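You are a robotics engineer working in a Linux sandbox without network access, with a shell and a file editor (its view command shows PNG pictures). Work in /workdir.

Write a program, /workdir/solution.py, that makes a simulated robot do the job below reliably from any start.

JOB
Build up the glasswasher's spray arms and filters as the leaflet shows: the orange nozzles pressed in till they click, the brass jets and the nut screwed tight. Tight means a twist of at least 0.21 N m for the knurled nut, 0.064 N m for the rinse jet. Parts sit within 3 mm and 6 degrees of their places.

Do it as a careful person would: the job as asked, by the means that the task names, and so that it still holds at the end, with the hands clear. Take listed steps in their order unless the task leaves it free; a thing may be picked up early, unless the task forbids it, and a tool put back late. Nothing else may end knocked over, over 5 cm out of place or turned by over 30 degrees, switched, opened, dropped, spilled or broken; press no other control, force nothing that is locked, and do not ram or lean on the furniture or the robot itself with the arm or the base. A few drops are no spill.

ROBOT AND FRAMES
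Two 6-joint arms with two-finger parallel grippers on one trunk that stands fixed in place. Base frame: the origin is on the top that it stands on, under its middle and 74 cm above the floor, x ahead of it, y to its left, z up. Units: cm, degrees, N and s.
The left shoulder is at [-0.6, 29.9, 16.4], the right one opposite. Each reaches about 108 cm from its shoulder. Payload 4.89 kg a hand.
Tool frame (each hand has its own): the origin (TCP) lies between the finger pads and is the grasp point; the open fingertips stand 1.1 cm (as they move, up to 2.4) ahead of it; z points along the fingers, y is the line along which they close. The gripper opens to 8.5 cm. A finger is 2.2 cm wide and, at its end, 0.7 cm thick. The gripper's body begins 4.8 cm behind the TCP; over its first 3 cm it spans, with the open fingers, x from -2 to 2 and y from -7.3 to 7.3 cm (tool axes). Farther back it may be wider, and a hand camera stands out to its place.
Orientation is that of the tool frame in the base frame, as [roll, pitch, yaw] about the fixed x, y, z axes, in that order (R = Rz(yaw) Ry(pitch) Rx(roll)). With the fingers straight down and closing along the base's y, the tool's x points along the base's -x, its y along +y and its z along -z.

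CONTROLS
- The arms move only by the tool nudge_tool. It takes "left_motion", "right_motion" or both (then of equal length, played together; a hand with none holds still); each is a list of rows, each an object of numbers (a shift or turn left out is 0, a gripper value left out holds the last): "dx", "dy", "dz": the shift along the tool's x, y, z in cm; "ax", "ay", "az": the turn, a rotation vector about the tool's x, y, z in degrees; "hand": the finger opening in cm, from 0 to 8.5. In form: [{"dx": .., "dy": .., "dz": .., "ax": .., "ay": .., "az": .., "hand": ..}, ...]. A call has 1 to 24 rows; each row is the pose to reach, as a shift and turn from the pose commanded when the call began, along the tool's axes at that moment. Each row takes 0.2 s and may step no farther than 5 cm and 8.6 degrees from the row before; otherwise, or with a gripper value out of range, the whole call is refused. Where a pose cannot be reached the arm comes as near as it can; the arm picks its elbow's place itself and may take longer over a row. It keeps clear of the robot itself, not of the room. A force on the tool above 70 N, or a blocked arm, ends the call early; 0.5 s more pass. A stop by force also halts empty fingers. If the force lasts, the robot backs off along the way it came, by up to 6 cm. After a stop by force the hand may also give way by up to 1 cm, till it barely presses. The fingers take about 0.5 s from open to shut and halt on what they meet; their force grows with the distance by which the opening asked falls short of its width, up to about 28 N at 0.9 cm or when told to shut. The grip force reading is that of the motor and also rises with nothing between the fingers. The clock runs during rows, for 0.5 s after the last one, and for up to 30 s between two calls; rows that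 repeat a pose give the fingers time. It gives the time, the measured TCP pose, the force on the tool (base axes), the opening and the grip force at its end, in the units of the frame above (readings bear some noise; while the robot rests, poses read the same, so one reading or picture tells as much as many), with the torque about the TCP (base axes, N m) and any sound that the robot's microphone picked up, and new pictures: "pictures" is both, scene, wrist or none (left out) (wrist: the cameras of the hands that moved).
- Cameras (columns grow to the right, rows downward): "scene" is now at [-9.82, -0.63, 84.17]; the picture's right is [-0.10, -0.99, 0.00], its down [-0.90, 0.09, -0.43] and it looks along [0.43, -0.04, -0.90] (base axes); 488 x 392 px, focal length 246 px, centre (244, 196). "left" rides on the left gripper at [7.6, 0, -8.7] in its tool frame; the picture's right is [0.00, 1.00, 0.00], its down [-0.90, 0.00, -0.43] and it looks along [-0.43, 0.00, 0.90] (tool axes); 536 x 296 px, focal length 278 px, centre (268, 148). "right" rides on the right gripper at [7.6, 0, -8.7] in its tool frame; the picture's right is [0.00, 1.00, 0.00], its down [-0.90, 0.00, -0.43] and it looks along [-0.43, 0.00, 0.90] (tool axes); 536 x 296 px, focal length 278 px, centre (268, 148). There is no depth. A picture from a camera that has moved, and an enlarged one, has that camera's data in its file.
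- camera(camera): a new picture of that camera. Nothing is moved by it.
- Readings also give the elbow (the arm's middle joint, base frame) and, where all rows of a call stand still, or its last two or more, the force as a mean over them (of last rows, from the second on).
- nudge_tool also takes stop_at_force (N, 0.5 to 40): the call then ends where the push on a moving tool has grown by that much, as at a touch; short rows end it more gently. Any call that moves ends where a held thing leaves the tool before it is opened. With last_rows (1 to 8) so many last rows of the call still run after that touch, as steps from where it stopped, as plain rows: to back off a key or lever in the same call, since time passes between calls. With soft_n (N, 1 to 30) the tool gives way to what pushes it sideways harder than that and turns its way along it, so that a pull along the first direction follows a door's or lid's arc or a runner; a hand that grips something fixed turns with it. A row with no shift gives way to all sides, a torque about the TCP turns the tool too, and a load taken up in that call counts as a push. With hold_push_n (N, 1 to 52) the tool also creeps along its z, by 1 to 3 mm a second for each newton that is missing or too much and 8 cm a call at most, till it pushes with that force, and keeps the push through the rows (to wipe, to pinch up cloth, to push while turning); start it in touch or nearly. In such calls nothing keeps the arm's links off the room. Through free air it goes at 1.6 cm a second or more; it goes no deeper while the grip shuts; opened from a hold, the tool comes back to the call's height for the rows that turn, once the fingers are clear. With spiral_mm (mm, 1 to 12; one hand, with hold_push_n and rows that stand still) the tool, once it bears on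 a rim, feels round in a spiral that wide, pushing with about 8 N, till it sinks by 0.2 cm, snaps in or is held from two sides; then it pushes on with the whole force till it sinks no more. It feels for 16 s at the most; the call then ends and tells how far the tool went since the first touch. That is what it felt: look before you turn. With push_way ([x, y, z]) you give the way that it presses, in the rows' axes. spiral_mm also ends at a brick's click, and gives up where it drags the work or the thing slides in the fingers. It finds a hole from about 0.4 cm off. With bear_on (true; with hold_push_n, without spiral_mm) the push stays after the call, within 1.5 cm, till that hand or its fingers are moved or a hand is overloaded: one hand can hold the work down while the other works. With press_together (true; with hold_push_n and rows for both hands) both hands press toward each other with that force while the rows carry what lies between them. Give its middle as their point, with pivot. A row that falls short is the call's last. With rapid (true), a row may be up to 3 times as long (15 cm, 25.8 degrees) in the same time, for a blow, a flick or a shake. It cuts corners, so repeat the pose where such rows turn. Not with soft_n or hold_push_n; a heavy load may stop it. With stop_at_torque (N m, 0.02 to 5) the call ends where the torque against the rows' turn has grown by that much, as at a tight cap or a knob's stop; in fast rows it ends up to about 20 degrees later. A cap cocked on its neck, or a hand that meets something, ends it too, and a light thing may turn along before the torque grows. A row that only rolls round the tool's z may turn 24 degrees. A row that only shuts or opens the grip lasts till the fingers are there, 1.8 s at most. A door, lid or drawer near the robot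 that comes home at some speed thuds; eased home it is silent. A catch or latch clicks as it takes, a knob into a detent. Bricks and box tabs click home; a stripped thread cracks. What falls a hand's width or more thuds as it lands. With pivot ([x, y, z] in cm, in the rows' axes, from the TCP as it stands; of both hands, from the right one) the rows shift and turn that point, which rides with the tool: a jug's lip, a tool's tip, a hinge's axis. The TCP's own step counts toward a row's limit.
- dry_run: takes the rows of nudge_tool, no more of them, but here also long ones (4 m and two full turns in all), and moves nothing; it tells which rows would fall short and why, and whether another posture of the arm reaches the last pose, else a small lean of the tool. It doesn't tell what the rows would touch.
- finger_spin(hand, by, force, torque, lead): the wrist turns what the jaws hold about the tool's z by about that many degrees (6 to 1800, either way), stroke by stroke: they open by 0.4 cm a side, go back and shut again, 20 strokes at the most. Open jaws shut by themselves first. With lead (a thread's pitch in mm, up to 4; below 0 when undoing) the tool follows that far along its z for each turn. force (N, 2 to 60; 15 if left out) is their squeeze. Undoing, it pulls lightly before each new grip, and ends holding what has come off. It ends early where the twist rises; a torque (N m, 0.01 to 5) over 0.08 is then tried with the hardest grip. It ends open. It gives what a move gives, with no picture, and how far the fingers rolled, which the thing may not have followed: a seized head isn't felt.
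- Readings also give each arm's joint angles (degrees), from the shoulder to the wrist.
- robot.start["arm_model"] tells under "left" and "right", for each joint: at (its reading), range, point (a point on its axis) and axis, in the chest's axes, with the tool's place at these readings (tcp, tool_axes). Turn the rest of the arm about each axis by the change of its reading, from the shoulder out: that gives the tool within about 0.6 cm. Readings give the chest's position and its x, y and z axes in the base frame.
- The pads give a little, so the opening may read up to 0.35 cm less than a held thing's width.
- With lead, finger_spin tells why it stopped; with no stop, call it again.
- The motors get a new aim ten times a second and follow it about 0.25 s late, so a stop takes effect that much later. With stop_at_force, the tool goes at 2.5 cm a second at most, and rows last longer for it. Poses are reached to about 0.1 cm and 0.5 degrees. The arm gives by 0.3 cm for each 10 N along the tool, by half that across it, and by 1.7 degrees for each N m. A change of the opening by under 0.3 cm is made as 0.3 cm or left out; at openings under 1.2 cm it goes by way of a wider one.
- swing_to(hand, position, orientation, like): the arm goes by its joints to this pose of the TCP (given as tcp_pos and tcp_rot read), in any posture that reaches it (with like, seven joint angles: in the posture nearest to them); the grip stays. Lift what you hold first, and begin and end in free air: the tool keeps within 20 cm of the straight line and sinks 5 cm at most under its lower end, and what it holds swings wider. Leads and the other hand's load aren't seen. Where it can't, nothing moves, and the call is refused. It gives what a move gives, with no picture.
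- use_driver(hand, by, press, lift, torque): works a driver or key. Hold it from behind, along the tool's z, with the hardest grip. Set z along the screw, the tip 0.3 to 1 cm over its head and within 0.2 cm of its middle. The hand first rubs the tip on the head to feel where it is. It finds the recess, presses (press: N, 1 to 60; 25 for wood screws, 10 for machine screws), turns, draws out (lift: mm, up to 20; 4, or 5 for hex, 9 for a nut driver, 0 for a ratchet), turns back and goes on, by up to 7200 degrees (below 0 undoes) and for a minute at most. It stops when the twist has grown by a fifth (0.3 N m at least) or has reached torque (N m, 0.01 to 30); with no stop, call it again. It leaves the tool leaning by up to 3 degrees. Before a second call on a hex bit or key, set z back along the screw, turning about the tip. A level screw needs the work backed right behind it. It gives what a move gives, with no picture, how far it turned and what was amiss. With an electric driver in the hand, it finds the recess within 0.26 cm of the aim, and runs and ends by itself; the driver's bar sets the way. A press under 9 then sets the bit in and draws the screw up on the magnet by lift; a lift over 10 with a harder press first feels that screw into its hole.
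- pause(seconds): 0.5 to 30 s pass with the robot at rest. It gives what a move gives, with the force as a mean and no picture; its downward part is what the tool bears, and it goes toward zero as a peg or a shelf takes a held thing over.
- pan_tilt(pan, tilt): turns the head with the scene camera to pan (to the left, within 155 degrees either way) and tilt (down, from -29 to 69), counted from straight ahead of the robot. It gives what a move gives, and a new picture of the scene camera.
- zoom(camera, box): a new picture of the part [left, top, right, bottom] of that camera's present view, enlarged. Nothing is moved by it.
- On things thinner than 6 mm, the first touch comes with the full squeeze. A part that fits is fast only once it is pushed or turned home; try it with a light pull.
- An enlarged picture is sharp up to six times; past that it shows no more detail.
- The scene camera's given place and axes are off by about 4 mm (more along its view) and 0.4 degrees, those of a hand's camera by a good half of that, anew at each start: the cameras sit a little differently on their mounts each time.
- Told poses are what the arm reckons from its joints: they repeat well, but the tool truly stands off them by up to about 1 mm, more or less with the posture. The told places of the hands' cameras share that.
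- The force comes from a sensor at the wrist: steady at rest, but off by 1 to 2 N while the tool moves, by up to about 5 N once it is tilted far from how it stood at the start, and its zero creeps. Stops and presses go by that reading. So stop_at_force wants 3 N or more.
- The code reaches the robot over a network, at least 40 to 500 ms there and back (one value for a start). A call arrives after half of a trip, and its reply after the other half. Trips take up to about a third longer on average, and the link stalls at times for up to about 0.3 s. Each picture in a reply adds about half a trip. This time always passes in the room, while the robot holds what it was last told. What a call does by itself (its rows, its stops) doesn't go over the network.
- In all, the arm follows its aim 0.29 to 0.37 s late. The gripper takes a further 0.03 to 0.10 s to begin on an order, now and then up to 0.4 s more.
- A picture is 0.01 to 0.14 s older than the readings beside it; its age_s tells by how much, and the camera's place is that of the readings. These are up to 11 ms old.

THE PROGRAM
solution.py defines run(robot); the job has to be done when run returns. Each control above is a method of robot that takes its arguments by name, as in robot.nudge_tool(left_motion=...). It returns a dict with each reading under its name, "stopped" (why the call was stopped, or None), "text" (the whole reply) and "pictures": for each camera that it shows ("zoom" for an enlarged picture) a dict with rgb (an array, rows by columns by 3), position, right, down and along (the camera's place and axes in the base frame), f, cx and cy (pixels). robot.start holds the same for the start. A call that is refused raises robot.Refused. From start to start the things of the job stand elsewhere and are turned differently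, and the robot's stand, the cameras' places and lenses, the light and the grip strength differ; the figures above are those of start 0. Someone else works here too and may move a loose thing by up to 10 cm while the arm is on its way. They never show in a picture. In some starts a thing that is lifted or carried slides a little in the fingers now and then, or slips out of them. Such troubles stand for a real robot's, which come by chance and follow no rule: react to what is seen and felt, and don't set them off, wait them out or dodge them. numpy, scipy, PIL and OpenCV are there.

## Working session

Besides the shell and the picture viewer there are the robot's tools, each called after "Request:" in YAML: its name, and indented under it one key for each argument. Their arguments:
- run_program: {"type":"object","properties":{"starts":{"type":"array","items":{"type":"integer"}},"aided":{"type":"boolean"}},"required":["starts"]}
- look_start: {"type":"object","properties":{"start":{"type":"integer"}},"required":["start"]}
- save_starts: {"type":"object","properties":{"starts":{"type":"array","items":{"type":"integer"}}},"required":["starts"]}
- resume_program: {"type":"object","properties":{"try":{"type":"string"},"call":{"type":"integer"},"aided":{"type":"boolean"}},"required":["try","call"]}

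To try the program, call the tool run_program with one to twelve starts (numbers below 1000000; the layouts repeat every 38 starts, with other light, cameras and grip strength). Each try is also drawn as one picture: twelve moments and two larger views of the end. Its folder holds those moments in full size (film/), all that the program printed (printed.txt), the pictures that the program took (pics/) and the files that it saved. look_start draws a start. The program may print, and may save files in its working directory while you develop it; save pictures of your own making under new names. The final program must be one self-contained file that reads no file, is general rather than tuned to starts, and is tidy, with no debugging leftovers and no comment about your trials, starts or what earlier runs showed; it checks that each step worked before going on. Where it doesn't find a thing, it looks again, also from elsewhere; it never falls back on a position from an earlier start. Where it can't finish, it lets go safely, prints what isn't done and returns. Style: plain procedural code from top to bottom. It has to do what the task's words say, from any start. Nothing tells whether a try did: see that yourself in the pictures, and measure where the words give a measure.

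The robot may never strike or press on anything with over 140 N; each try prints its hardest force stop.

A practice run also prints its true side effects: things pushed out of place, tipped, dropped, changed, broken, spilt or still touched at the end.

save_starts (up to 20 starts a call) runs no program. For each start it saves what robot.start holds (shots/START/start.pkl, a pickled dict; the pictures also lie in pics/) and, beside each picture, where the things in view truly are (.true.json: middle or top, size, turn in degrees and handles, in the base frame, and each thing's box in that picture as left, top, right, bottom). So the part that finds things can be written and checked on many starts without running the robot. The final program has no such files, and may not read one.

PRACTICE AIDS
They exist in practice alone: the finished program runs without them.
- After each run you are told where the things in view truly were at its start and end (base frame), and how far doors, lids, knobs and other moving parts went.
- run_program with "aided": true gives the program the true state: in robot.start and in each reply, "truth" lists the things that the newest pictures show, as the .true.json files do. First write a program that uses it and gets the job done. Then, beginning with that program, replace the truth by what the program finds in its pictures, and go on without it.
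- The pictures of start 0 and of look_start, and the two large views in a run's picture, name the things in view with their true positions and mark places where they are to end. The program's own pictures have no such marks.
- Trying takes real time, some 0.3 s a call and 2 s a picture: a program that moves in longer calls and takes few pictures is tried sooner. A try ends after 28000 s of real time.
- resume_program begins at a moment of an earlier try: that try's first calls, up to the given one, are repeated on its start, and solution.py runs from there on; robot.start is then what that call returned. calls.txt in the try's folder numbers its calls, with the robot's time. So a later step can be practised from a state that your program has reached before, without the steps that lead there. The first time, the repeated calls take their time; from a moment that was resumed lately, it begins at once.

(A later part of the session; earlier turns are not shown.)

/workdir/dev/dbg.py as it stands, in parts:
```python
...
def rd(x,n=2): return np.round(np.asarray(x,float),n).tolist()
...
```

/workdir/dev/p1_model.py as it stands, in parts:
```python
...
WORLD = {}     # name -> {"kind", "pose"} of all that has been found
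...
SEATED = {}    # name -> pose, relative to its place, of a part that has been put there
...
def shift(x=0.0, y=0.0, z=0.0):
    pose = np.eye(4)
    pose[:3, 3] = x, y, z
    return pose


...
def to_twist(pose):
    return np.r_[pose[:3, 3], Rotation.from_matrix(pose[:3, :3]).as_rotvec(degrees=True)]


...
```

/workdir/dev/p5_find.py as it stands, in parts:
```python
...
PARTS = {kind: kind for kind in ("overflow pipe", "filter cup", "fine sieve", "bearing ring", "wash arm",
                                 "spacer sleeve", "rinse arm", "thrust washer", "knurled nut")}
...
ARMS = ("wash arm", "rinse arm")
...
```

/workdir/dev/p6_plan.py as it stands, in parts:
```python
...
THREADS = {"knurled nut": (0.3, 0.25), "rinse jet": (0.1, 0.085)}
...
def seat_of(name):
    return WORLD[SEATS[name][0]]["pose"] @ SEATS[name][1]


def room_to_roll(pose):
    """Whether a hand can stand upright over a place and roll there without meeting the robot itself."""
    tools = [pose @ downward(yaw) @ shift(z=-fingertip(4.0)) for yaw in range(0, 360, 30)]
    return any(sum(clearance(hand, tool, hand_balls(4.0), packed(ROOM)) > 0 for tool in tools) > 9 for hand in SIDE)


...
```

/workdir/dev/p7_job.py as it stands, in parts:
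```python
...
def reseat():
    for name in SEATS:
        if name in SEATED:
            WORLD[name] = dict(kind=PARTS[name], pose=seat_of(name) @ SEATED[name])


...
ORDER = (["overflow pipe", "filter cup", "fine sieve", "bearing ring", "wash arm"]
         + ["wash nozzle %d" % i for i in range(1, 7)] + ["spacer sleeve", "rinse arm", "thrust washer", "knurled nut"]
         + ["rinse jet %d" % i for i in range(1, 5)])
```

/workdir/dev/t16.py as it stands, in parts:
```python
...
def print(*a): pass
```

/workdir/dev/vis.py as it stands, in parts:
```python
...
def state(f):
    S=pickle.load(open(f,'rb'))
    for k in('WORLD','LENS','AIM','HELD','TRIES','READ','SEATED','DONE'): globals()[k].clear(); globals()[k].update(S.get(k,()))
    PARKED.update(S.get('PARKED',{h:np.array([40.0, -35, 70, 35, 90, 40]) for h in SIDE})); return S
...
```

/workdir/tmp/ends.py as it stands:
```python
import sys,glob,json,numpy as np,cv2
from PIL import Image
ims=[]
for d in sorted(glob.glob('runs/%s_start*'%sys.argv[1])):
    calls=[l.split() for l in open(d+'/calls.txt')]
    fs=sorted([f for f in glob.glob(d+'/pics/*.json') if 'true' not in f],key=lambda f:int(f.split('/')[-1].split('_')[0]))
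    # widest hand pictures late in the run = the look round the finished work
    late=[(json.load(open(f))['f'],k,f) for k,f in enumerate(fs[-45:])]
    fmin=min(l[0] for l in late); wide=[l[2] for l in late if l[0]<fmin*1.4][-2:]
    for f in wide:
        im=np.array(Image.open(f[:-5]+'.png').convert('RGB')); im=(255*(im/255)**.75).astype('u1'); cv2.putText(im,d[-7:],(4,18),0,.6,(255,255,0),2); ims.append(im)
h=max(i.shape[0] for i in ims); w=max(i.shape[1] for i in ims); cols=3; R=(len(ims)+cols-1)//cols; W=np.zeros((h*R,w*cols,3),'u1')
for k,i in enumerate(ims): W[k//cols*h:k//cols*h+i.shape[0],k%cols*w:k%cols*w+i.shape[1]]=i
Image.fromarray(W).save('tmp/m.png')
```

```bash
cd /workdir; cat dev/p3_camera.py dev/p4_vision.py
```

```text
# ---------------------------------------------------------------- taking pictures

def as_view(picture, camera):
    pose = shift(*picture["position"])
    pose[:3, :3] = np.column_stack([picture["right"], picture["down"], picture["along"]])
    return dict(rgb=np.asarray(picture["rgb"], "f4"), told=pose, camera=camera, f=picture["f"],
                centre=np.array([picture["cx"], picture["cy"]]) - 0.5)


def eye_pose(view):
    return view["told"] @ LENS.get(view["camera"], np.eye(4))


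def project(view, points):
    seen = carry(inverse(eye_pose(view)), points)
    return view["centre"] + view["f"] * seen[..., :2] / np.maximum(seen[..., 2:], 0.1)


def at_height(view, pixels, height):
    """Where the rays through these pixels meet a level plane."""
    eye = eye_pose(view)
    flat = (np.asarray(pixels, float) - view["centre"]) / view["f"]
    rays = flat @ eye[:3, :2].T + eye[:3, 2]
    return eye[:3, 3] + rays * (height - eye[2, 3]) / np.minimum(rays[..., 2:], -1e-3)


def enlarge(robot, camera, box_):
    picture = robot.zoom(camera=camera, box=[float(v) for v in box_])["pictures"]["zoom"]
    return as_view(picture, camera)


def close_up(robot, hand, point, radius):
    """A hand camera's picture of all within a radius of a point."""
    whole = FIRST[hand]
    seen = carry(inverse(tool_now(hand) @ CAMERA @ LENS.get(hand, np.eye(4))), point)
    size = np.array(whole["rgb"].shape[1::-1])
    half = size / 2 * np.clip(2 * whole["f"] * radius / seen[2] / size[1], 1 / 6, 1)
    middle = np.clip(size / 2 + whole["f"] * seen[:2] / seen[2], half, size - half)
    view = enlarge(robot, hand, np.r_[middle - half, middle + half])
    view["blockers"] = placed(finger_solids(opening_now(hand)), tool_now(hand))
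    return view


def glance(robot, pan, tilt):
    """A picture from the head with both arms out of the way."""
    for hand in SIDE:
        park(robot, hand)
    view = as_view(note(robot.pan_tilt(pan=float(pan), tilt=float(tilt)))["pictures"]["scene"], "scene")
    return dict(view, blockers=[solid for hand in SIDE for solid in upper_arm(hand, PARKED[hand])])


def overview(robot, pan=0.0):
    """The table from the head, pieced together from enlarged pictures."""
    xs, ys = search_area()
    aside = WORLD["board"]["pose"][1, 3]
    whole = glance(robot, pan + round(heading((70, aside)), -1), 66 - abs(aside) // 5)
    size = np.array(whole["rgb"].shape[1::-1])
    corners = project(whole, [(x, y, 0) for x in xs for y in ys])
    low, high = np.maximum(corners.min(0), 0).astype(int), np.minimum(corners.max(0), size).astype(int)
    tile = size // 6
    centre = (whole["centre"] + 0.5 - low) * 6 - 0.5
    columns, rows = np.meshgrid(*(np.arange(n, dtype="f4") for n in (high - low) * 6))
    total, weights = np.zeros(rows.shape + (3,), "f4"), np.full(rows.shape, 1e-6, "f4")
    counts = np.ceil((high - low) / (tile - 3)).astype(int)
    for left in np.linspace(low[0], high[0] - tile[0], counts[0]).astype(int):
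        for top in np.linspace(low[1], high[1] - tile[1], counts[1]).astype(int):
            piece = enlarge(robot, "scene", (left, top, left + tile[0], top + tile[1]))
            small = whole["rgb"][top:top + tile[1], left:left + tile[0]]
            ratios = (small + 1) / (cv2.resize(piece["rgb"], tuple(tile), interpolation=cv2.INTER_AREA) + 1)
            scale = piece["f"] / whole["f"] / 6
            u, v = ((grid - c) * scale + own for grid, c, own in zip((columns, rows), centre, piece["centre"]))
            weight = np.clip(np.minimum(np.minimum(u, size[0] - 1 - u), np.minimum(v, size[1] - 1 - v)), 0, 20)
            shown = cv2.remap(piece["rgb"], u.astype("f4"), v.astype("f4"), cv2.INTER_LINEAR)
            total += shown * np.median(ratios, (0, 1)) * weight[..., None]
            weights += weight
    return dict(whole, rgb=total / weights[..., None], f=whole["f"] * 6, centre=centre, whole=whole)


def looking_at(point, yaw, tilt, distance):
    """The tool's pose that has a point in the middle of its camera's picture."""
    return shift(*point) @ downward(yaw, tilt) @ shift(*-carry(CAMERA, (0, 0, distance)))


def unrest(name):
    """A chance cost that grows with each setback, so that the next try goes another way."""
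    return RANDOM.uniform(0, min(2.0, TRIES.get(name, 0) / 2))


def viewpoints(hand, point, name=None, distance=19.0):
    """Two free poses from which the hand's camera sees a point from well apart, as (cost, poses)."""
    balls, pack = carried_balls(hand, opening_now(hand)), obstacles(hand)
    sight = obstacles(hand, without=[name])
    options = []
    for tilt, extra in ((0, 0), (0, 6), (-20, 3), (20, 3), (35, 6)):
        for yaw in range(0, 360, 20):
            tool = looking_at(point, yaw, tilt, distance + extra)
            if clearance(hand, tool, balls, pack) < 1.0:
                continue
            eye, q = (tool @ CAMERA)[:3, 3], joints_for(hand, tool)
            ray = np.linspace(point + (0, 0, 0.8), eye, 20)[2:]
            hidden = min(distances(ray, sight).min(), distances(ray, packed(upper_arm(hand, q))).min()) < 0.8
            cost = abs(tilt) / 20 + extra / 6 + abs(q[5]) / 120 + 4 * hidden + 2 * unrest(name)
            options.append((cost, tool, eye - point))
    pairs = [(a[0] + b[0] + max(0, 36 - angle(a[2], b[2])) / 4, [a[1], b[1]])
             for i, a in enumerate(options) for b in options[:i] if angle(a[2], b[2]) > 15]
    return min(pairs, key=lambda pair: pair[0], default=(99, []))


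def look_round(robot, point, radius, distance, name=None, favoured=None):
    """Move the better placed hand to two sides of a point, and give a close picture at each."""
    options = {hand: viewpoints(hand, point, name, distance) for hand in SIDE if hand not in HELD}
    hand = min(options, key=lambda either: options[either][0] + 3 * (either != favoured))
    for tool in options[hand][1]:
        travel(robot, hand, tool)
        yield close_up(robot, hand, point, radius)


# ---------------------------------------------------------------- fitting shapes to pictures

def outline(core, radius):
    """Points round a sweep's core, each with its outward direction."""
    count = 3 if radius < 0.3 else 6 if radius < 1.3 else 9
    if core.any():
        count = 2 if radius < 0.5 else 4
    points, outward = [], []
    for quarter in range(4):
        angles = (quarter + (np.arange(count) + 0.5) / count) * np.pi / 2
        corner = core * np.sign([np.cos(angles[0]), np.sin(angles[0])])
        points += [corner] * count
        outward += [(np.cos(a), np.sin(a)) for a in angles]
        following = corner * ((-1, 1), (1, -1))[quarter % 2]
        span = length(following - corner)
        along = 0 if span == 0 else int(2.5 * np.sqrt(span)) + 1
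        points += [corner + (following - corner) * (i + 0.5) / along for i in range(along)]
        outward += [(np.cos((quarter + 1) * np.pi / 2), np.sin((quarter + 1) * np.pi / 2))] * along
    return np.array(points), np.array(outward)


def sweep_edges(profile, core, pose, eye):
    """Points, tangents, outward directions and outline flags of the edges that face an eye."""
    eye = carry(inverse(pose), eye)
    base, out = outline(core, profile[1:-1, 0].max())
    steps = np.diff(profile, axis=0)
    slopes = np.c_[steps[:, 1], -steps[:, 0]] / length(steps)[:, None]
    rims = np.dstack([base + profile[:, :1, None] * out, np.repeat(profile[:, 1:], len(out), 1)])
    normals = np.dstack([slopes[:, :1, None] * out, np.repeat(slopes[:, 1:], len(out), 1)])
    facing = ((eye - rims[:-1]) * normals).sum(2)
    before, after = facing[:-1] > 0, facing[1:] > 0
    convex = (steps[:-1, 0] * steps[1:, 1] - steps[:-1, 1] * steps[1:, 0] > 0)[:, None]
    shown = np.where(convex, before | after, before & after)
    tangents = np.broadcast_to(np.c_[-out[:, 1], out[:, 0], np.zeros(len(out))], rims[1:-1].shape)
    edges = [(rims[1:-1][shown], tangents[shown], (normals[:-1] + normals[1:])[shown], (before != after)[shown])]
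    for band in range(1, len(steps) - 1):
        if slopes[band, 0] > 0.5 and length(steps[band]) > 0.3:
            for k in np.flatnonzero(facing[band] * np.roll(facing[band], 1) < 0):
                share = facing[band, k] / (facing[band, k] - facing[band, k - 1])
                ends = rims[band:band + 2, k] * (1 - share) + rims[band:band + 2, k - 1] * share
                count = int(5 * np.sqrt(length(steps[band])))
                edges.append((ends[0] + (ends[1] - ends[0]) * (np.arange(count)[:, None] + 0.5) / count,
                              np.tile(ends[1] - ends[0], (count, 1)), np.tile(normals[band, k], (count, 1)),
                              np.ones(count, bool)))
    points, tangents, outward, flags = (np.concatenate(column) for column in zip(*edges))
    return carry(pose, points), tangents @ pose[:3, :3].T, outward @ pose[:3, :3].T, flags


def seen_edges(view, kind, pose, blockers=(), anywhere=False):
    """A shape's unhidden edge points in its own frame, their pixels, their normals there and outline flags."""
    shape = SHAPES[kind]
    camera = inverse(pose) @ eye_pose(view)
    points, tangents, outward, flags = (np.concatenate(column) for column in zip(
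        *(sweep_edges(*one, camera[:3, 3]) for one in shape["sweeps"])))
    rays = camera[:3, 3] - points
    rays /= length(rays)[:, None]
    reach = np.arange(40) * (0.1 + 0.007 * np.arange(40)) + 0.2
    pack = packed(shape["solids"] + placed(list(blockers), inverse(pose)))
    depth = distances((points + reach[:, None, None] * rays).reshape(-1, 3), pack).reshape(len(reach), -1).min(0)
    across = np.cross(tangents, rays)
    across = (across * np.sign((across * outward).sum(1))[:, None]) @ camera[:3, :2]
    pixels = project(view, carry(pose, points))
    inside = ((pixels > 3) & (pixels < np.array(view["rgb"].shape[1::-1]) - 4)).all(1)
    shown = (depth > -0.05) & (inside | anywhere) & (length(across) > 1e-3)
    return points[shown], pixels[shown], across[shown] / length(across[shown])[:, None], flags[shown]


def smoothed(view, blur):
    cache = view.setdefault("cache", {})
    if blur not in cache:
        cache[blur] = cv2.GaussianBlur(view["rgb"], (0, 0), blur)
    return cache[blur]


def ramp(values, low, high):
    return np.clip((values - low) / (high - low), 0, 1)


HUES = {"wash nozzle": (10, 29), "rinse jet": (33, 56), "thrust washer": (-14, 7), "fine sieve": (100, 155),
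        "board": (200, 232)}
DARK = ("spacer sleeve", "knurled nut")


def tint(kind, rgb):
    """A measure that is higher on this kind of thing than round it."""
    if kind in HUES:
        hue, saturation, _ = np.moveaxis(cv2.cvtColor(rgb + 3, cv2.COLOR_RGB2HSV), -1, 0)
        low, high = HUES[kind]
        off = np.abs((hue - (low + high) / 2 + 180) % 360 - 180) - (high - low) / 2
        return ramp(off, 5, -1) * ramp(saturation, 0.3, 0.55)
    if kind in DARK:
        return -np.log(rgb.max(-1) + 10)
    return np.log(rgb[..., 0] + 10) * (kind not in ("overflow pipe", "filter cup", "leaflet"))


def edge_table(view, kind, pixels, normals, flags, step, half=20):
    """For each edge point, how much each place along its normal looks like that edge."""
    image = smoothed(view, 0.7 * step)
    offsets = np.arange(-half - 1, half + 2) * step
    profiles = 0
    for aside in (-1.5, 0, 1.5):
        grid = pixels[:, None] + offsets[:, None] * normals[:, None] + aside * step * normals[:, None, ::-1] * (-1, 1)
        profiles = profiles + cv2.remap(image, grid.astype("f4"), None, cv2.INTER_LINEAR,
                                        borderMode=cv2.BORDER_REPLICATE) / 3
    level = ndimage.uniform_filter1d(profiles.mean(2), 9, axis=1)[:, 1:-1] + 30
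    contrast = length(profiles[:, 2:] - profiles[:, :-2]) / level
    table = contrast / (contrast + 0.15)
    shade = tint(kind, profiles)
    fall = shade[:, :-2] - shade[:, 2:]
    table += 0.5 * flags[:, None] * fall / (np.abs(fall) + 0.2)
    return table - ndimage.uniform_filter1d(table, 15, axis=1) * 0.7, contrast


def edge_slopes(view, pose, points, normals):
    """Pixels by which edges move along their normals for a twist of the thing, and for one of the camera."""
    own = inverse(eye_pose(view)) @ pose
    seen = carry(own, points)
    pull = view["f"] / seen[:, 2:] * np.c_[normals, -(normals * seen[:, :2]).sum(1) / seen[:, 2]]
    turned = pull @ own[:3, :3]
    return (np.c_[turned, np.radians(np.cross(points, turned))], -np.c_[pull, np.radians(np.cross(seen, pull))])


def nearest_peaks(table, contrast, within):
    """Offsets of the edges nearest to the model's, and how far each is to be trusted."""
    half = table.shape[1] // 2
    peaks = (contrast >= np.roll(contrast, 1, 1)) & (contrast > np.roll(contrast, -1, 1))
    worth = np.where(peaks, table, 0) * np.exp(-0.5 * ((np.arange(2 * half + 1) - half) / within) ** 2)
    best, rows = worth[:, 1:-1].argmax(1) + 1, np.arange(len(table))
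    a, b, c = (contrast[rows, best + i] for i in (-1, 0, 1))
    offsets = best - half + np.clip(0.5 * (a - c) / np.minimum(a - 2 * b + c, -1e-6), -0.5, 0.5)
    return offsets, np.clip(worth[rows, best], 0, 0.3) / 0.3


def edge_data(view, kind, pose, step, blockers):
    points, pixels, normals, flags = seen_edges(view, kind, pose, list(blockers) + view.get("blockers", []))
    if len(points) < 8:
        return None
    table, contrast = edge_table(view, kind, pixels, normals, flags, step)
    return (table, contrast, np.where(flags, 1.0, 0.6), *(s / step for s in edge_slopes(view, pose, points, normals)))


def pixel_scale(view, pose):
    return view["f"] / max(1.0, carry(inverse(eye_pose(view)), pose[:3, 3])[2])


def fit(views, kind, pose, spread, reach, blockers=(), stray=0.0):
    """The pose that best explains the views' edges, the least share of edges found in a view, and their weight.

    spread is how far each part of the twist is expected to be off, reach how far the edges may be, in cm.
    """
    spread, start = np.array(spread, float) + 1e-6, pose
    pose = pose @ from_twist(RANDOM.normal(0, spread * stray))
    for share in (1.0, 0.5, 0.25) if reach else ():
        data = [edge_data(view, kind, pose, max(1, round(pixel_scale(view, pose) * reach * share / 14)), blockers)
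                for view in views]
        if not any(data):
            break
        table, _, weights, slopes, _ = (np.concatenate(column) for column in zip(*filter(None, data)))
        so_far, rows = to_twist(inverse(start) @ pose), np.arange(len(table))
        mean, scatter = np.zeros(6), np.diag((spread * share) ** 2)
        for blur in (3, 2.5, 2, 1.5, 1.2, 1, 0.7, 0.7):
            twists = np.r_[[mean], RANDOM.multivariate_normal(mean, scatter, 250, method="eigh")]
            places = np.clip(np.rint(twists @ slopes.T).astype(int) + 20, 0, 40)
            scores = ndimage.gaussian_filter1d(table, blur, axis=1)[rows, places] @ weights / weights.sum()
            best = twists[np.argsort(0.002 * (((twists + so_far) / spread) ** 2).sum(1) - scores)[:25]]
            mean, scatter = best.mean(0), 0.75 * np.cov(best.T) + 0.25 * scatter
        pose = pose @ from_twist(mean)
    for within in (3.0, 2.0, 1.5, 1.5):
        data = [edge_data(view, kind, pose, 1 + (pixel_scale(view, pose) > 70), blockers) for view in views]
        if not any(data):
            break
        table, contrast, weights, slopes, _ = (np.concatenate(column) for column in zip(*filter(None, data)))
        offsets, trust = nearest_peaks(table, contrast, within)
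        weighted = slopes.T * weights * trust / 10
        pose = pose @ from_twist(np.linalg.solve(weighted @ slopes + np.diag(spread ** -2),
                                                 weighted @ offsets - to_twist(inverse(start) @ pose) / spread ** 2))
    found = [(nearest_peaks(one[0], one[1], 1.5)[1] @ one[2], one[2].sum()) if one else (0, 1) for one in data]
    return pose, min(seen / due for seen, due in found), sum(seen - 0.45 * due for seen, due in found)


def best_fit(views, kind, pose, spread, reach, blockers=()):
    """The best of several fits from different beginnings, as (pose, match)."""
    fits = [fit(views, kind, pose, np.array(spread) / 3, reach / 4, blockers)]
    for attempt in range(12):
        fits.append(fit(views, kind, pose, spread, reach / (1 + attempt % 2), blockers, min(1.0, attempt // 2 / 2)))
        best = max(fits, key=lambda one: one[2])
        if attempt >= 2 and best[1] > 0.82:
            break
    keepfit(views, kind, pose, spread, reach, blockers, best)  #D
    return best[:2]


def calibrate(views, things):
    """Correct the cameras' told poses, and the poses of things, till all views agree."""
    cameras = sorted({view["camera"] for view in views})
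    spread = np.concatenate([spread for _, spread in things] + [[0.25] * 3 + [0.25] * 3] * len(cameras)) + 1e-6
    so_far = np.zeros(len(spread))
    for step, within in ((3, 6), (3, 4), (2, 4), (2, 3), (1, 3), (1, 2), (1, 1.5), (1, 1.5)):
        matrix, vector = np.diag(spread ** -2), -so_far / spread ** 2
        for view in views:
            for i, (thing, _) in enumerate(things):
                data = edge_data(view, thing["kind"], thing["pose"], step, ())
                if data:
                    offsets, trust = nearest_peaks(data[0], data[1], within)
                    slopes = np.zeros((len(offsets), len(spread)))
                    j = len(things) + cameras.index(view["camera"])
                    slopes[:, 6 * i:6 * i + 6], slopes[:, 6 * j:6 * j + 6] = data[3:]
                    weighted = slopes.T * data[2] * trust / 10
                    matrix, vector = matrix + weighted @ slopes, vector + weighted @ offsets
        change = np.linalg.solve(matrix, vector)
        so_far += change
        twists = [from_twist(twist) for twist in change.reshape(-1, 6)]
        for (thing, _), twist in zip(things, twists):
            thing["pose"] = thing["pose"] @ twist
        for camera, twist in zip(cameras, twists[len(things):]):
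            LENS[camera] = LENS.get(camera, np.eye(4)) @ twist
```

```bash
cd /workdir; cat dev/p5_find.py; cat dev/dbg.py; cat dev/vis.py; ls runs | tail -40
```

```text
# ---------------------------------------------------------------- finding things

PARTS = {kind: kind for kind in ("overflow pipe", "filter cup", "fine sieve", "bearing ring", "wash arm",
                                 "spacer sleeve", "rinse arm", "thrust washer", "knurled nut")}
PARTS.update({"wash nozzle %d" % (i + 1): "wash nozzle" for i in range(6)})
PARTS.update({"rinse jet %d" % (i + 1): "rinse jet" for i in range(4)})
TWO_SIDED = ("overflow pipe", "bearing ring", "spacer sleeve", "thrust washer")
ARMS = ("wash arm", "rinse arm")
FLAT_RINGS = ("bearing ring", "thrust washer", "knurled nut")


def middle_of(kind):
    shape = SHAPES[kind]
    return np.array([0, 0, (shape["low"] + shape["high"]) / 2 if "low" in shape else HUB_TOP])


def size_of(kind):
    shape = SHAPES[kind]
    return np.hypot(shape["radius"], (shape["high"] - shape["low"]) / 2) if "tubes" in shape else 12.3


def solids_of(names):
    return [solid for name in names for solid in placed(SHAPES[WORLD[name]["kind"]]["solids"], WORLD[name]["pose"])]


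def place_of(thing):
    return carry(thing["pose"], middle_of(thing["kind"]))


def lean_of(pose):
    return angle(pose[:3, 2], np.array([0, 0, 1.0]))


def floor_at(points):
    """The height of the table, the board or the plate under points."""
    points = np.asarray(points, float)
    heights = np.zeros(points.shape[:-1])
    for name, half, top in (("board", (14, 36), BOARD_TOP), ("plate", (9, 14), PLATE_TOP)):
        if name in WORLD:
            over = (np.abs(carry(inverse(WORLD[name]["pose"]), points)[..., :2]) < half).all(-1)
            heights = np.where(over, WORLD[name]["pose"][2, 3] + top, heights)
    return heights


def resting(kind, yaw, lean):
    """A part's pose at rest on the plane z = 0, with its middle over the origin."""
    pose = turn("z", yaw) @ turn("y", lean) @ shift(*-middle_of(kind))
    if kind in ARMS and lean == 90:
        return shift(z=SHAPES[kind]["radius"]) @ pose @ turn("z", 90)
    if "tubes" not in SHAPES[kind]:
        return shift(z=middle_of(kind)[2]) @ pose
    corners = [(x, 0, z) for outer, _, low, high in SHAPES[kind]["tubes"] for z in (low, high) for x in (-outer, outer)]
    return shift(z=-carry(pose, corners)[:, 2].min()) @ pose


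def settled(kind, pose):
    """A pose made exact where the part plainly rests flat; a part that is alike at both ends points up."""
    if kind not in PARTS.values():
        return pose
    middle = carry(pose, middle_of(kind))
    if kind in TWO_SIDED and pose[2, 2] < 0:
        pose = pose @ shift(z=SHAPES[kind]["high"]) @ turn("x", 180)
    for lean in (0, 90, 180):
        yaw = heading(pose[:3, 2] if lean == 90 else pose[:3, 0])
        flat = shift(*middle[:2], floor_at(middle)) @ resting(kind, yaw, lean)
        if abs(lean_of(pose) - lean) < 5 and length(carry(flat, middle_of(kind)) - middle) < 0.4:
            return flat
    return pose


def on_the_level(pose, sideways, yaw):
    """The spread of a twist that keeps a thing's height and lean."""
    return np.r_[sideways * np.sqrt(1.0001 - pose[2, :3] ** 2), yaw * np.abs(pose[2, :3])]


def ways_to_rest(kind, toppled):
    """The headings and leans in which a part is looked for."""
    if kind == "plate":
        return [(yaw, 0) for yaw in np.arange(0, 360, 2.5)]
    if kind in ARMS:
        return [(yaw, 0) for yaw in np.arange(0, 180, 2.5)] + [(yaw, 90) for yaw in np.arange(0, 360, 2.5)] * toppled
    lying = [(yaw, 109 if kind == "fine sieve" else 90) for yaw in range(0, 360, 18)]
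    if kind in ("wash nozzle", "rinse jet"):
        leans = [40] * (kind == "rinse jet") + [135] * toppled
        return [(0, 0), (0, 180)] + lying + [(yaw, lean) for lean in leans for yaw in range(0, 360, 30)]
    leaning = [(yaw, lean) for lean in (20, 42) for yaw in range(0, 360, 45)] * (kind != "overflow pipe")
    return [(0, 0)] + leaning + (lying + [(0, 180)]) * (toppled or kind == "spacer sleeve")


def ways_to_lean(kind):
    """Headings and leans that cover the ways in which a part may lean on something."""
    if "holes" in SHAPES[kind]:
        return [(yaw, lean) for lean in range(3, 45, 6) for yaw in range(0, 360, 4)]
    step = min(25, 45 / size_of(kind))
    return [(yaw, lean) for lean in np.arange(0, 91 if kind in TWO_SIDED else 181, step)
            for yaw in np.arange(0, 360, step / (np.sin(np.radians(lean)) + 0.01))]


def rescaled(view, factor):
    rgb = cv2.resize(smoothed(view, max(0.3, 0.4 / factor)), None, fx=factor, fy=factor)
    return dict(view, rgb=rgb, f=view["f"] * factor, centre=(view["centre"] + 0.5) * factor - 0.5, cache={})


def direction_maps(view, kind, border):
    """How much each pixel looks like an inner edge, or like the outline, for 16 directions of its normal."""
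    image = smoothed(view, 0.8)
    level = cv2.blur(image.mean(2), (7, 7)) + 30
    shade = cv2.GaussianBlur(tint(kind, image).astype("f4"), (0, 0), 0.6)
    slopes, rises = ([cv2.Sobel(one, -1, *order) / 4 for order in ((1, 0), (0, 1))] for one in (image, shade))
    maps = np.zeros((32, *np.add(level.shape, 2 * border)), "f2")
    inside = maps[:, border:-border, border:-border]
    for i in range(8):
        c, s = float(np.cos(i * np.pi / 8)), float(np.sin(i * np.pi / 8))
        across, along = (length(a * slopes[0] + b * slopes[1]) / level for a, b in ((c, s), (-s, c)))
        inner = cv2.GaussianBlur(across / (across + 0.15) - 0.7 * along / (along + 0.15), (0, 0), 0.8)
        rise = c * rises[0] + s * rises[1]
        rise = cv2.GaussianBlur(0.5 * rise / (np.abs(rise) + 0.2), (0, 0), 0.8)
        inside[i] = inside[i + 8] = 0.6 * inner
        inside[i + 16], inside[i + 24] = inner - rise, inner + rise
    return maps


def likely_pixels(view, kind, scale):
    """Where the middle of this kind of thing may be, by colour or by darkness."""
    image = smoothed(view, 0.8)
    if kind in HUES:
        return cv2.GaussianBlur(tint(kind, image), (0, 0), 0.6 * scale) > 0.15
    square = np.ones((int(6 * scale),) * 2, "u1")
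    if kind == "bearing ring":
        ratio = (cv2.morphologyEx(image.min(2), cv2.MORPH_OPEN, square) + 5) / (image.min(2) + 5)
        return cv2.GaussianBlur(ratio, (0, 0), scale) < 0.93
    ratio = (image.max(2) + 5) / (cv2.morphologyEx(image.max(2), cv2.MORPH_CLOSE, square) + 5)
    if kind == "overflow pipe" or (kind in ARMS and kind in TRIES):
        return ratio > 0
    return cv2.GaussianBlur(ratio, (0, 0), (0.3 if kind in ARMS else 0.8) * scale) < 0.8


def in_sight(view, points):
    """Which points lie on the table with nothing big, no finger and no part that is in its place before them."""
    big = furniture()[1:] + view.get("blockers", []) + solids_of({"leaflet"} & set(WORLD))
    big += [upper_arm(hand, PARKED[hand])[2] for hand in SIDE]
    eye = eye_pose(view)
    rays = eye[:3, 3] - points
    low, high = search_area().T
    shown = ((points[:, :2] > low) & (points[:, :2] < high)).all(1)
    for solids, depth, reaches in ((big, 0.9, np.arange(11) ** 1.7), (solids_of(SEATED), 0, range(16))):
        for reach in reaches if solids else ():
            shown &= distances(points + np.minimum(1, reach / length(rays))[:, None] * rays, packed(solids)) > -depth
    if view["camera"] in SIDE:
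        shown &= -rays @ eye[:3, 1] < 0.28 * length(rays)
        for reach in np.arange(7, 15, 0.5):
            shown &= distances(eye[:3, 3] - reach * rays / length(rays)[:, None], packed(view["blockers"])) > 0.2
    return shown


def changes(view, earlier):
    """The points of the table at which two pictures from the head differ."""
    xs, ys = search_area()
    points = np.mgrid[slice(*xs, 0.5), slice(*ys, 0.5), 0:1].reshape(3, -1).T
    points[:, 2] = floor_at(points) + 0.8
    now, then = (cv2.remap(smoothed(one, 3), project(one, points)[None].astype("f4"), None, cv2.INTER_LINEAR)[0]
                 for one in (view, earlier))
    ratios = np.log((now + 15) / (then + 15))
    return points[length(ratios - np.median(ratios, 0)) > 0.25]


def brightness(view, points):
    """How bright a picture is close round each point, as a share of how bright it is in all."""
    image, angles = smoothed(view, 1).max(2) + 10, np.arange(12) * np.pi / 6
    circle = 1.25 * np.c_[np.cos(angles), np.sin(angles)] @ eye_pose(view)[:3, :2].T
    columns, rows = project(view, points[:, None] + circle).T
    return np.median(ndimage.map_coordinates(image, (rows, columns), order=0, mode="nearest"), 0) / np.median(image)


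def credit(view, kind, points):
    """How far a match at each point is believed: less where none is expected, least where one was refuted."""
    factors = 1 - 0.5 * ramp(brightness(view, points), 0.62, 0.9) if kind in DARK else np.ones(len(points))
    if "expected" in view:
        factors[view["expected"].query(points[:, :2])[0] > 0.8] = 0.85
    for point in [point for other, point in REFUTED if other == kind]:
        factors[length((points - point)[:, :2]) < 1.5] *= 0 if view["camera"] == "scene" else 0.9
    return factors


def steadiness(kind, pose):
    """Less than one for a ring on its rim: it seldom stays so, and many shadows look like it."""
    on_rim = abs(lean_of(pose) - 90) < 30
    return 0.78 if on_rim and kind in FLAT_RINGS else 0.9 if on_rim and kind == "spacer sleeve" else 1.0


def elbow_room(kind, pose, others):
    """Less than one for a loose part that would reach into the plate or into one of these parts."""
    balls = moved_balls(pose, part_balls(kind))
    return 1 - 0.5 * ramp(-distances(balls[:, :3], packed(solids_of(["plate", *others]))).min(), 0.2, 0.6)


def candidates(view, kind, ways, count, near=None):
    """The poses at which a kind's edges match a picture best; near is (point, radius) to search only there."""
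    reference = WORLD["board"]["pose"][:3, 3] + (2.5, -1, 0) if near is None else near[0]
    scale = 14 if kind in ("wash nozzle", "rinse jet") else 10 if "tubes" in SHAPES[kind] else 6
    view = rescaled(view, scale / pixel_scale(view, shift(*reference)))
    rows, columns = np.nonzero(likely_pixels(view, kind, scale)[::2, ::2])
    pixels = np.c_[columns, rows] * 2
    rise = middle_of(kind)[2] - SHAPES[kind].get("low", 0)
    floors = floor_at(at_height(view, pixels, BOARD_TOP + rise))
    if reference[2] - size_of(kind) > floor_at(reference) + 0.3:
        floors[:] = reference[2] - rise
    points = at_height(view, pixels, floors[:, None] + rise)
    allowed = np.ones(len(points), bool) if near is None else length((points - near[0])[:, :2]) < near[1]
    allowed[allowed] = in_sight(view, points[allowed])
    pixels, points, floors = pixels[allowed], points[allowed], floors[allowed]
    factors = credit(view, kind, points)
    maps = direction_maps(view, kind, 120)
    cell_size = length(eye_pose(view)[:3, 3] - reference) / (6 if scale > 6 else 3)
    cells = np.rint((points - reference)[:, :2] / cell_size) @ (1, 100)
    found = []
    for cell in np.unique(cells):
        own = np.flatnonzero(cells == cell)
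        centre = points[own].mean(0)
        for yaw, lean in ways:
            rest = resting(kind, yaw, lean)
            lift = carry(rest, middle_of(kind))[2]
            pose = shift(*centre[:2], floors[own].mean()) @ rest
            _, edge, normals, flags = seen_edges(dict(view, blockers=[]), kind, pose, anywhere=True)
            few = slice(None, None, len(edge) // 70 + 1)
            offsets = np.rint(edge - project(view, carry(pose, middle_of(kind))))[few].astype(int).clip(-119, 119) + 120
            layers = np.rint(np.arctan2(normals[:, 1], normals[:, 0]) * 8 / np.pi).astype(int) % 16 + 16 * flags
            scores = maps[layers[few], pixels[own, 1:] + offsets[:, 1], pixels[own, :1] + offsets[:, 0]]
            scores = scores.mean(1, "f4") * factors[own] * steadiness(kind, pose)
            for _ in range(3):
                best = own[scores.argmax()]
                spot = at_height(view, pixels[best], floors[best] + lift)
                found.append((scores.max(), shift(*spot[:2], floors[best]) @ rest))
                scores[length(pixels[own] - pixels[best]) < scale] = -1
    chosen = []
    for score, pose in sorted(found, key=lambda pair: -pair[0]):
        same = [other for other in chosen
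                if length((carry(pose, middle_of(kind)) - carry(other, middle_of(kind)))[:2]) < 1]
        if score > 0.05 and len(chosen) < count and len(same) < (3 if near is None else 6) and all(
                angle(pose[:3, 2], other[:3, 2]) > 30 for other in same):
            chosen.append(pose)
    return chosen


def freedom(kind, sideways, upward, lean):
    """The spread of a part's twist: turned parts have no turn of their own."""
    if "tubes" in SHAPES[kind]:
        return [sideways, sideways, max(sideways, upward), lean, lean, 0]
    return [sideways, sideways, upward, lean / 3, lean / 5, 2 * sideways + 0.5]


def find_board(view):
    rows, columns = np.nonzero(cv2.GaussianBlur(tint("board", smoothed(view, 2)), (0, 0), 2)[::3, ::3] > 0.3)
    points = at_height(view, np.c_[columns, rows] * 3, BOARD_TOP)
    for share in np.arange(0.1, 0.7, 0.04):  # the arms have blue caps
        points = points[distances(points + share * (eye_pose(view)[:3, 3] - points), packed(view["blockers"])) > 2]
    points = points[:, :2]
    blue = np.histogram2d(*points.T, bins=(np.arange(0, 71), np.arange(-130, 131)))[0] > 3
    covered = ndimage.uniform_filter(blue.astype(float), (28, 72), mode="constant")
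    if covered.max() < 0.25:
        raise Setback("the parts board is not to be seen")
    middle = np.argwhere(covered > covered.max() - 0.005).mean(0) - (0, 130)
    (x, y), _, yaw = cv2.minAreaRect(points[(np.abs(points - middle) < (17, 39)).all(1)].astype("f4"))
    pose = fit([view], "board", shift(x, y) @ turn("z", (yaw + 45) % 90 - 45), [1, 1, 0.3, 0, 0, 1], 2)[0]
    pose[2, 3] = 0
    WORLD["board"] = dict(kind="board", pose=pose)


def find_leaflet(view):
    pose = WORLD["board"]["pose"] @ shift(26)
    for offsets, reach in (([(x, y) for x in (-4, 0, 4) for y in range(-15, 16, 3)], 3),
                           ([(x, 0) for x in np.arange(-3, 3.1, 0.5)], 0.7)):
        fits = [fit([view, view["whole"]], "leaflet", pose @ shift(*offset), [reach / 2] * 2 + [0, 0, 0, 2], reach)
                for offset in offsets]
        pose = max(fits, key=lambda one: one[2])[0]
    WORLD["leaflet"] = dict(kind="leaflet", pose=pose)


def find_plate(view):
    guesses = candidates(view, "plate", ways_to_rest("plate", False), 3, (WORLD["board"]["pose"][:3, 3], 24))
    found = sightings(view, "plate", guesses)
    if not found or found[0][0] < 0.4:
        raise Setback("the sump plate is not to be seen")
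    pose = found[0][1]
    WORLD["plate"] = dict(kind="plate", pose=shift(*pose[:2, 3], BOARD_TOP) @ turn("z", heading(pose[:3, 0])))


def sightings(view, kind, guesses):
    """Guessed poses fitted to the picture, as (match, pose), the best first."""
    fits = [fit([view], kind, pose, freedom(kind, 0.2, 0.2, 6), 0.5) for pose in guesses]
    return sorted(((match, settled(kind, pose)) for pose, match, _ in fits), key=lambda pair: -pair[0])


def in_line(view, place, others):
    """Whether a place is seen in the same direction as one of the others."""
    ray = eye_pose(view)[:3, 3] - place
    return any(length(np.cross(ray, other - place)) < 1.1 * length(ray) for other in others)


def assign(view, wanted, near=None):
    """Find the wanted parts in a picture, none of them where a known part is, and note them."""
    taken = [place_of(thing) for name, thing in WORLD.items() if name not in wanted and name in PARTS]
    spots, best = [], {}
    for kind in sorted({PARTS[name] for name in wanted}):
        names = [name for name in PARTS if PARTS[name] == kind]
        guesses = candidates(view, kind, ways_to_rest(kind, any(map(TRIES.get, names))), 14 + 2 * len(names), near)
        guesses += [WORLD[name]["pose"] for name in names if name in wanted and name in WORLD]
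        for match, pose in sightings(view, kind, guesses):
            place = carry(pose, middle_of(kind))
            match *= elbow_room(kind, pose, SEATED)
            match *= (match > 0.68) * credit(view, kind, place[None])[0] * steadiness(kind, pose)
            if match > 0.5 and not in_line(view, place, taken):
                if not any(length((place - spot)[:2]) < 1.3 for spot in spots):
                    spots.append(place)
                best.setdefault((kind, np.argmin([length((place - spot)[:2]) for spot in spots])), (match, pose))
    matches = np.array([[best.get((PARTS[name], i), (0,))[0] for i in range(len(spots))] for name in wanted])
    for name in wanted:
        WORLD.pop(name, None)
    for row, column in zip(*linear_sum_assignment(matches ** 3, maximize=True)):
        if matches[row, column]:
            WORLD[wanted[row]] = dict(kind=PARTS[wanted[row]], pose=best[PARTS[wanted[row]], column][1])
            WORLD[wanted[row]]["match"] = matches[row, column]  #D


def lowered(view, name, pose):
    """A part's pose moved along the line of sight to the lowest place where it is in view and has room."""
    middle, pack = carry(pose, middle_of(PARTS[name])), packed(solids_of(set(WORLD) - {name}) + ROOM[:1])
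    ray = eye_pose(view)[:3, 3] - middle
    steps = ray / ray[2] * (np.arange(0.4, 20, 0.1)[:, None] - middle[2])
    balls = moved_balls(pose, part_balls(PARTS[name]))
    gaps = distances((balls[:, :3] + steps[:, None]).reshape(-1, 3), pack).reshape(len(steps), -1) - balls[:, 3] / 1.5
    return shift(*steps[np.argmax((gaps.min(1) > -0.15) & in_sight(view, middle + steps))]) @ pose


def hunches(view, name):
    """Poses in which a part may be leaning on other things or lying on top of them, the likeliest first."""
    kind, found, chosen = PARTS[name], [], []
    known = [place_of(thing) for thing in WORLD.values() if thing["kind"] == kind]
    for near in (None, (carry(WORLD["plate"]["pose"], (0, 0, 9.5)), 16)):
        for _, pose in sightings(view, kind, candidates(view, kind, ways_to_lean(kind), 24, near)):
            pose, match, _ = fit([view], kind, lowered(view, name, pose), freedom(kind, 0.2, 0.2, 10), 0.5)
            place = carry(pose, middle_of(kind))
            if match > 0.6 and not in_line(view, place, known):
                found.append((match * credit(view, kind, place[None])[0], place, pose))
    for _, place, pose in sorted(found, key=lambda one: -one[0]):
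        if all(length(place - carry(other, middle_of(kind))) > 1.2 for other in chosen):
            chosen.append(pose)
    return chosen


def neighbours(name, point, within=10):
    """The solids of the other things near a point."""
    skipped = [name, "leaflet"] + [held for held, _ in HELD.values()]
    solids = solids_of(other for other in WORLD if other not in skipped) + HEAD_STAND[:3]
    return [solid for solid in solids if distances(point[None], packed([solid]))[0] < within]


def measure(views, name):
    """A part's pose from close pictures, and the share of its edges that the worse of them shows."""
    thing = WORLD[name]
    kind, place = thing["kind"], place_of(thing)
    blockers = [solid for solid in neighbours(name, place) if solid[1][0] > 2 or solid[1][2] > 1.5]
    ways = ways_to_rest(kind, True)
    guesses = [thing["pose"]] + [pose for view in views for pose in candidates(view, kind, ways, 4, (place, 1.3))]
    fits = []
    for _ in range(3):
        for reach in (0.9, 0.5):
            fits += [fit(views, kind, guess, freedom(kind, 0.4 * reach, 0.5 * reach, 9 * reach), reach, blockers)
                     for guess in guesses]
            best = [pose for pose, _, _ in sorted(fits, key=lambda one: -one[2])[:3]]
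            guesses = best + [pose @ shift(z=height) @ turn("x", 180) for pose in best
                              for height in {SHAPES[kind]["high"], 2 * middle_of(kind)[2]}]
        pose, match, _ = fit(views, kind, best[0], freedom(kind, 0.1, 0.1, 3), 0.25, blockers)
        if match > 0.75:
            break
        middle = shift(*carry(pose, middle_of(kind))) @ turn("z", RANDOM.uniform(0, 360))
        guesses = [middle @ turn("z", yaw) @ turn("y", lean) @ shift(*-middle_of(kind))
                   for yaw, lean in (*ways, *RANDOM.permutation(ways_to_lean(kind))[:15])]
        if kind in ARMS:
            guesses = [thing["pose"] @ from_twist(RANDOM.normal(0, (1, 0.3, 1, 10, 4, 1))) for _ in range(20)]
    return settled(kind, pose), match
import builtins, pickle, time, json
def log(*a):
    builtins.print('[%.0f]'%READ.get('clock',0),*a,file=open('log.txt','a'))
def rd(x,n=2): return np.round(np.asarray(x,float),n).tolist()
def trace(hand,poses,opening,options,reply):
    ex=[l for l in extra(reply) if 'the commanded pose now lies' not in l]
    if ex or (reply['stopped'] and 'as much as was asked' not in reply['stopped']): log('   send',hand,len(poses),opening,options,'|',(reply['stopped'] or '')[:90],ex)
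def keep(name,obj):
    def small(o):
        if isinstance(o,dict): return {k:(np.clip(v,0,255).astype('u1') if k=='rgb' and o.get('camera')!='scene' else v.astype('f2') if k=='rgb' else small(v)) for k,v in o.items() if k not in('cache',)}
        if isinstance(o,list): return [small(v) for v in o]
        return o
    pickle.dump(small(obj),open(name+'.pkl','wb'))
STATE=None; CALLS=[0]; TRUTH={}
class Counted:
    def __init__(s,r): s.r=r; s.start=r.start; s.Refused=r.Refused
    def __getattr__(s,n):
        def call(**k):
            CALLS[0]+=1; out=getattr(s.r,n)(**k)
            if 'truth' in out: TRUTH['now']=out['truth']
            if n in('finger_spin',): log('   ',n,k,extra(out))
            return out
        return call
def extra(reply): return [l for l in reply['text'].split('\n') if not l.startswith(('left_','right_','chest','head','clock','left joints','right joints'))]
def checkpoint(tag):
    log('== CHECKPOINT',CALLS[0],tag)
    wide={h:dict(v,rgb=np.zeros(v['rgb'].shape[:2]+(0,),'f4'),cache={}) for h,v in FIRST.items() if h!='scene'}
    if tag=='survey': pass
    pickle.dump(dict(WORLD=WORLD,LENS=LENS,PARKED=PARKED,AIM=AIM,HELD=HELD,TRIES=TRIES,SEATED=SEATED,DONE=DONE,ASKED=ASKED,wide=wide,calls=CALLS[0],READ={k:v for k,v in READ.items() if k.startswith(('left','right'))}),open('state_%d.pkl'%CALLS[0],'wb'))
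def restore(robot):
    if STATE is None: return False
    import base64; S=pickle.loads(base64.b64decode(STATE))
    if isinstance(S['SEATED'],set): S['DONE']=set(S['SEATED']); S['SEATED']={n:shift() for n in S['SEATED']}; S['ASKED']={h:0. if h in S['HELD'] else 8.5 for h in SIDE}
    for k in('WORLD','LENS','AIM','HELD','TRIES','READ','SEATED','DONE','ASKED'): globals()[k].update(S[k])
    PARKED.update(S.get('PARKED',{})); note(robot.start); FIRST.update(S['wide']); CALLS[0]=S['calls']; return True
def truth_of(kind,near):
    T=[t for t in TRUTH.get('now',[]) if t['name']==kind]
    if not T: return None
    t=min(T,key=lambda t:length(t['centre']-near)); return t['centre'],t['tilt'],t['yaw']
def keepfit(views,kind,pose,spread,reach,blockers,best):
    if best[1]<.7 and 'clock' in READ: keep('fit_%04d'%READ['clock'],dict(views=views,kind=kind,pose=pose,spread=spread,reach=reach,blockers=blockers,best=best[0],lens=LENS))
import sys,glob,os
os.chdir('/workdir')
for f in ('p1_model','dbg','p2_motion','p3_camera','p4_vision','p5_find'):
    if os.path.exists('dev/%s.py'%f): exec(compile(open('dev/%s.py'%f).read(),f,'exec'))
from PIL import Image
def log(*a): pass
def big(o):
    if isinstance(o,dict): return {k:(v.astype('f4') if k=='rgb' else big(v)) for k,v in o.items()}
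    if isinstance(o,list): return [big(v) for v in o]
    return o
def loadp(f): return big(pickle.load(open(f,'rb')))
def data(s): return loadp('runs/015_start%d/data.pkl'%s)
STARTS=[0,3,5,6,7,8,11,13,16,17]
def tr(D,name): return [t for t in D['truth'] if t['name']==name]
def overlay(view,items,k=1,crop=None,gamma=1):
    im=(np.clip(view['rgb']/255,0,1)**gamma*255).astype('u1'); im=cv2.resize(im,None,fx=k,fy=k,interpolation=cv2.INTER_CUBIC)
    for kind,pose in items:
        _,px,n,fl=seen_edges(view,kind,pose,view.get('blockers',[]))
        for p,f in zip(px,fl): cv2.circle(im,tuple(np.rint(((p+.5)*k-.5)*16).astype(int).tolist()),14,(0,255,0) if f else (255,0,255),-1,cv2.LINE_AA,4)
    return im
def sheet(ims,cols,name='tmp/m.png',scale=1):
    h=max(i.shape[0] for i in ims); w=max(i.shape[1] for i in ims); R=(len(ims)+cols-1)//cols
    W=np.zeros((h*R,w*cols,3),'u1')
    for k,i in enumerate(ims): W[k//cols*h:k//cols*h+i.shape[0],k%cols*w:k%cols*w+i.shape[1]]=i
    if scale!=1: W=cv2.resize(W,None,fx=scale,fy=scale,interpolation=cv2.INTER_AREA)
    Image.fromarray(W).save(name)
def whole_of(s,sc):
    f=sorted(glob.glob('runs/015_start%d/pics/*scene.png'%s))[-1]
    return dict(rgb=np.array(Image.open(f).convert('RGB'),'f4'),told=sc['told'],camera='scene',f=sc['f']/6,centre=np.array([243.5,195.5]))
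def pic(run,n,cam):
    f=glob.glob('runs/%s*/pics/%03d_*.png'%(run,n))[0]; j=json.load(open(f[:-4]+'.json')); j['rgb']=np.array(Image.open(f).convert('RGB'))
    return as_view(j,cam)
def state(f):
    S=pickle.load(open(f,'rb'))
    for k in('WORLD','LENS','AIM','HELD','TRIES','READ','SEATED','DONE'): globals()[k].clear(); globals()[k].update(S.get(k,()))
    PARKED.update(S.get('PARKED',{h:np.array([40.0, -35, 70, 35, 90, 40]) for h in SIDE})); return S
class Replay:
    """serves saved scene pictures of a run, starting at the nth whole scene picture"""
    def __init__(s,run,nth):
        fs=sorted(glob.glob('runs/%s/pics/*.png'%run),key=lambda f:int(f.split('/')[-1].split('_')[0])); i=[k for k,f in enumerate(fs) if f.endswith('_scene.png') and not f.split('/')[-1].startswith('000')][nth]; s.fs=fs[i:]
    def nxt(s):
        f=s.fs.pop(0); j=json.load(open(f[:-4]+'.json')); j['rgb']=np.array(Image.open(f).convert('RGB')); return j
    def pan_tilt(s,**k): return dict(pictures=dict(scene=s.nxt()))
    def zoom(s,**k): return dict(pictures=dict(zoom=s.nxt()))
def mosaic(run,nth):
    global park; p=park; park=lambda *a:None; v=overview(Replay(run,nth)); park=p; return v
043_start50
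043_start53
043_start56
044_start38
045_start45
046_start53
047_start20
047_start21
047_start22
047_start23
047_start24
047_start25
048_start26
048_start27
048_start28
048_start29
048_start30
048_start31
049_start38
050_start41
051_start38
051_start43
051_start46
051_start49
051_start52
052_start38
052_start43
052_start46
052_start49
053_start26
054_start32
054_start33
054_start34
054_start35
054_start36
054_start37
055_start36
057_start112
057_start57
057_start74
```

```bash
cd /workdir; cat > tmp/r1.py <<'EOF'
import sys; sys.argv=sys.argv+['x']
exec(open('tmp/sim.py').read())
seen=set()
for d in sorted(glob.glob('runs/0[2-5]*_start*'),reverse=True):
    fs=sorted(glob.glob(d+'/state_*.pkl'),key=lambda f:int(f.split('_')[-1][:-4]))
    n=int(d.split('start')[1])%38
    if not fs or n in seen: continue
    try: state(fs[0])
    except Exception as e: continue
    if 'plate' not in WORLD: continue
    seen.add(n)
    for name in ORDER: SEATED[name]=shift()
    reseat()
    r=[int(room_to_roll(seat_of(nm))) for nm in ORDER if PARTS[nm] in THREADS]
    e=[int(room_to_roll(seat_of(a)@shift(x,0,.3))) for a in ARMS for x in (8.15,-8.15)]
    print(n,d,rd(to_twist(WORLD['plate']['pose'])[[0,1,5]],0),r,e)
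EOF
python tmp/r1.py; python tmp/ends.py 054
```

```text
36 runs/057_start74 [33.0, -49.0, -0.0] [1, 1, 1, 0, 1] [1, 1, 1, 1]
19 runs/057_start57 [33.0, 1.0, 0.0] [1, 1, 1, 1, 1] [1, 1, 1, 1]
26 runs/053_start26 [33.0, 1.0, 0.0] [1, 1, 1, 1, 1] [1, 1, 1, 1]
11 runs/052_start49 [33.0, 1.0, -0.0] [1, 1, 1, 1, 1] [1, 1, 1, 1]
8 runs/052_start46 [33.0, 1.0, 0.0] [1, 1, 1, 1, 1] [1, 1, 1, 1]
5 runs/052_start43 [33.0, 1.0, -0.0] [1, 1, 1, 1, 1] [1, 1, 1, 1]
0 runs/052_start38 [31.0, 2.0, -0.0] [1, 1, 1, 1, 1] [1, 1, 1, 1]
15 runs/046_start53 [33.0, 1.0, -0.0] [1, 1, 1, 1, 1] [1, 1, 1, 1]
7 runs/045_start45 [33.0, -4.0, 0.0] [1, 1, 1, 1, 1] [1, 1, 1, 1]
18 runs/043_start56 [33.0, 1.0, 0.0] [1, 1, 1, 1, 1] [1, 1, 1, 1]
12 runs/043_start50 [33.0, 1.0, 0.0] [1, 1, 1, 1, 1] [1, 1, 1, 1]
10 runs/042_start48 [33.0, 1.0, -0.0] [1, 1, 1, 1, 1] [1, 1, 1, 1]
9 runs/042_start47 [33.0, 1.0, -0.0] [1, 1, 1, 1, 1] [1, 1, 1, 1]
4 runs/042_start42 [33.0, 1.0, 0.0] [1, 1, 1, 1, 1] [1, 1, 1, 1]
2 runs/042_start40 [33.0, 1.0, -0.0] [1, 1, 1, 1, 1] [1, 1, 1, 1]
17 runs/041_start55 [33.0, 6.0, -0.0] [1, 1, 1, 1, 1] [1, 1, 1, 1]
14 runs/041_start52 [33.0, 6.0, 0.0] [1, 1, 1, 1, 1] [1, 1, 1, 1]
6 runs/041_start44 [33.0, 6.0, -0.0] [1, 1, 1, 1, 1] [1, 1, 1, 1]
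3 runs/041_start41 [33.0, 1.0, -0.0] [1, 1, 1, 1, 1] [1, 1, 1, 1]
1 runs/041_start39 [33.0, 1.0, 0.0] [1, 1, 1, 1, 1] [1, 1, 1, 1]
13 runs/040_start51 [33.0, 1.0, -0.0] [1, 1, 1, 1, 1] [1, 1, 1, 1]
16 runs/035_start54 [33.0, 1.0, -0.0] [1, 1, 1, 1, 1] [1, 1, 1, 1]
```

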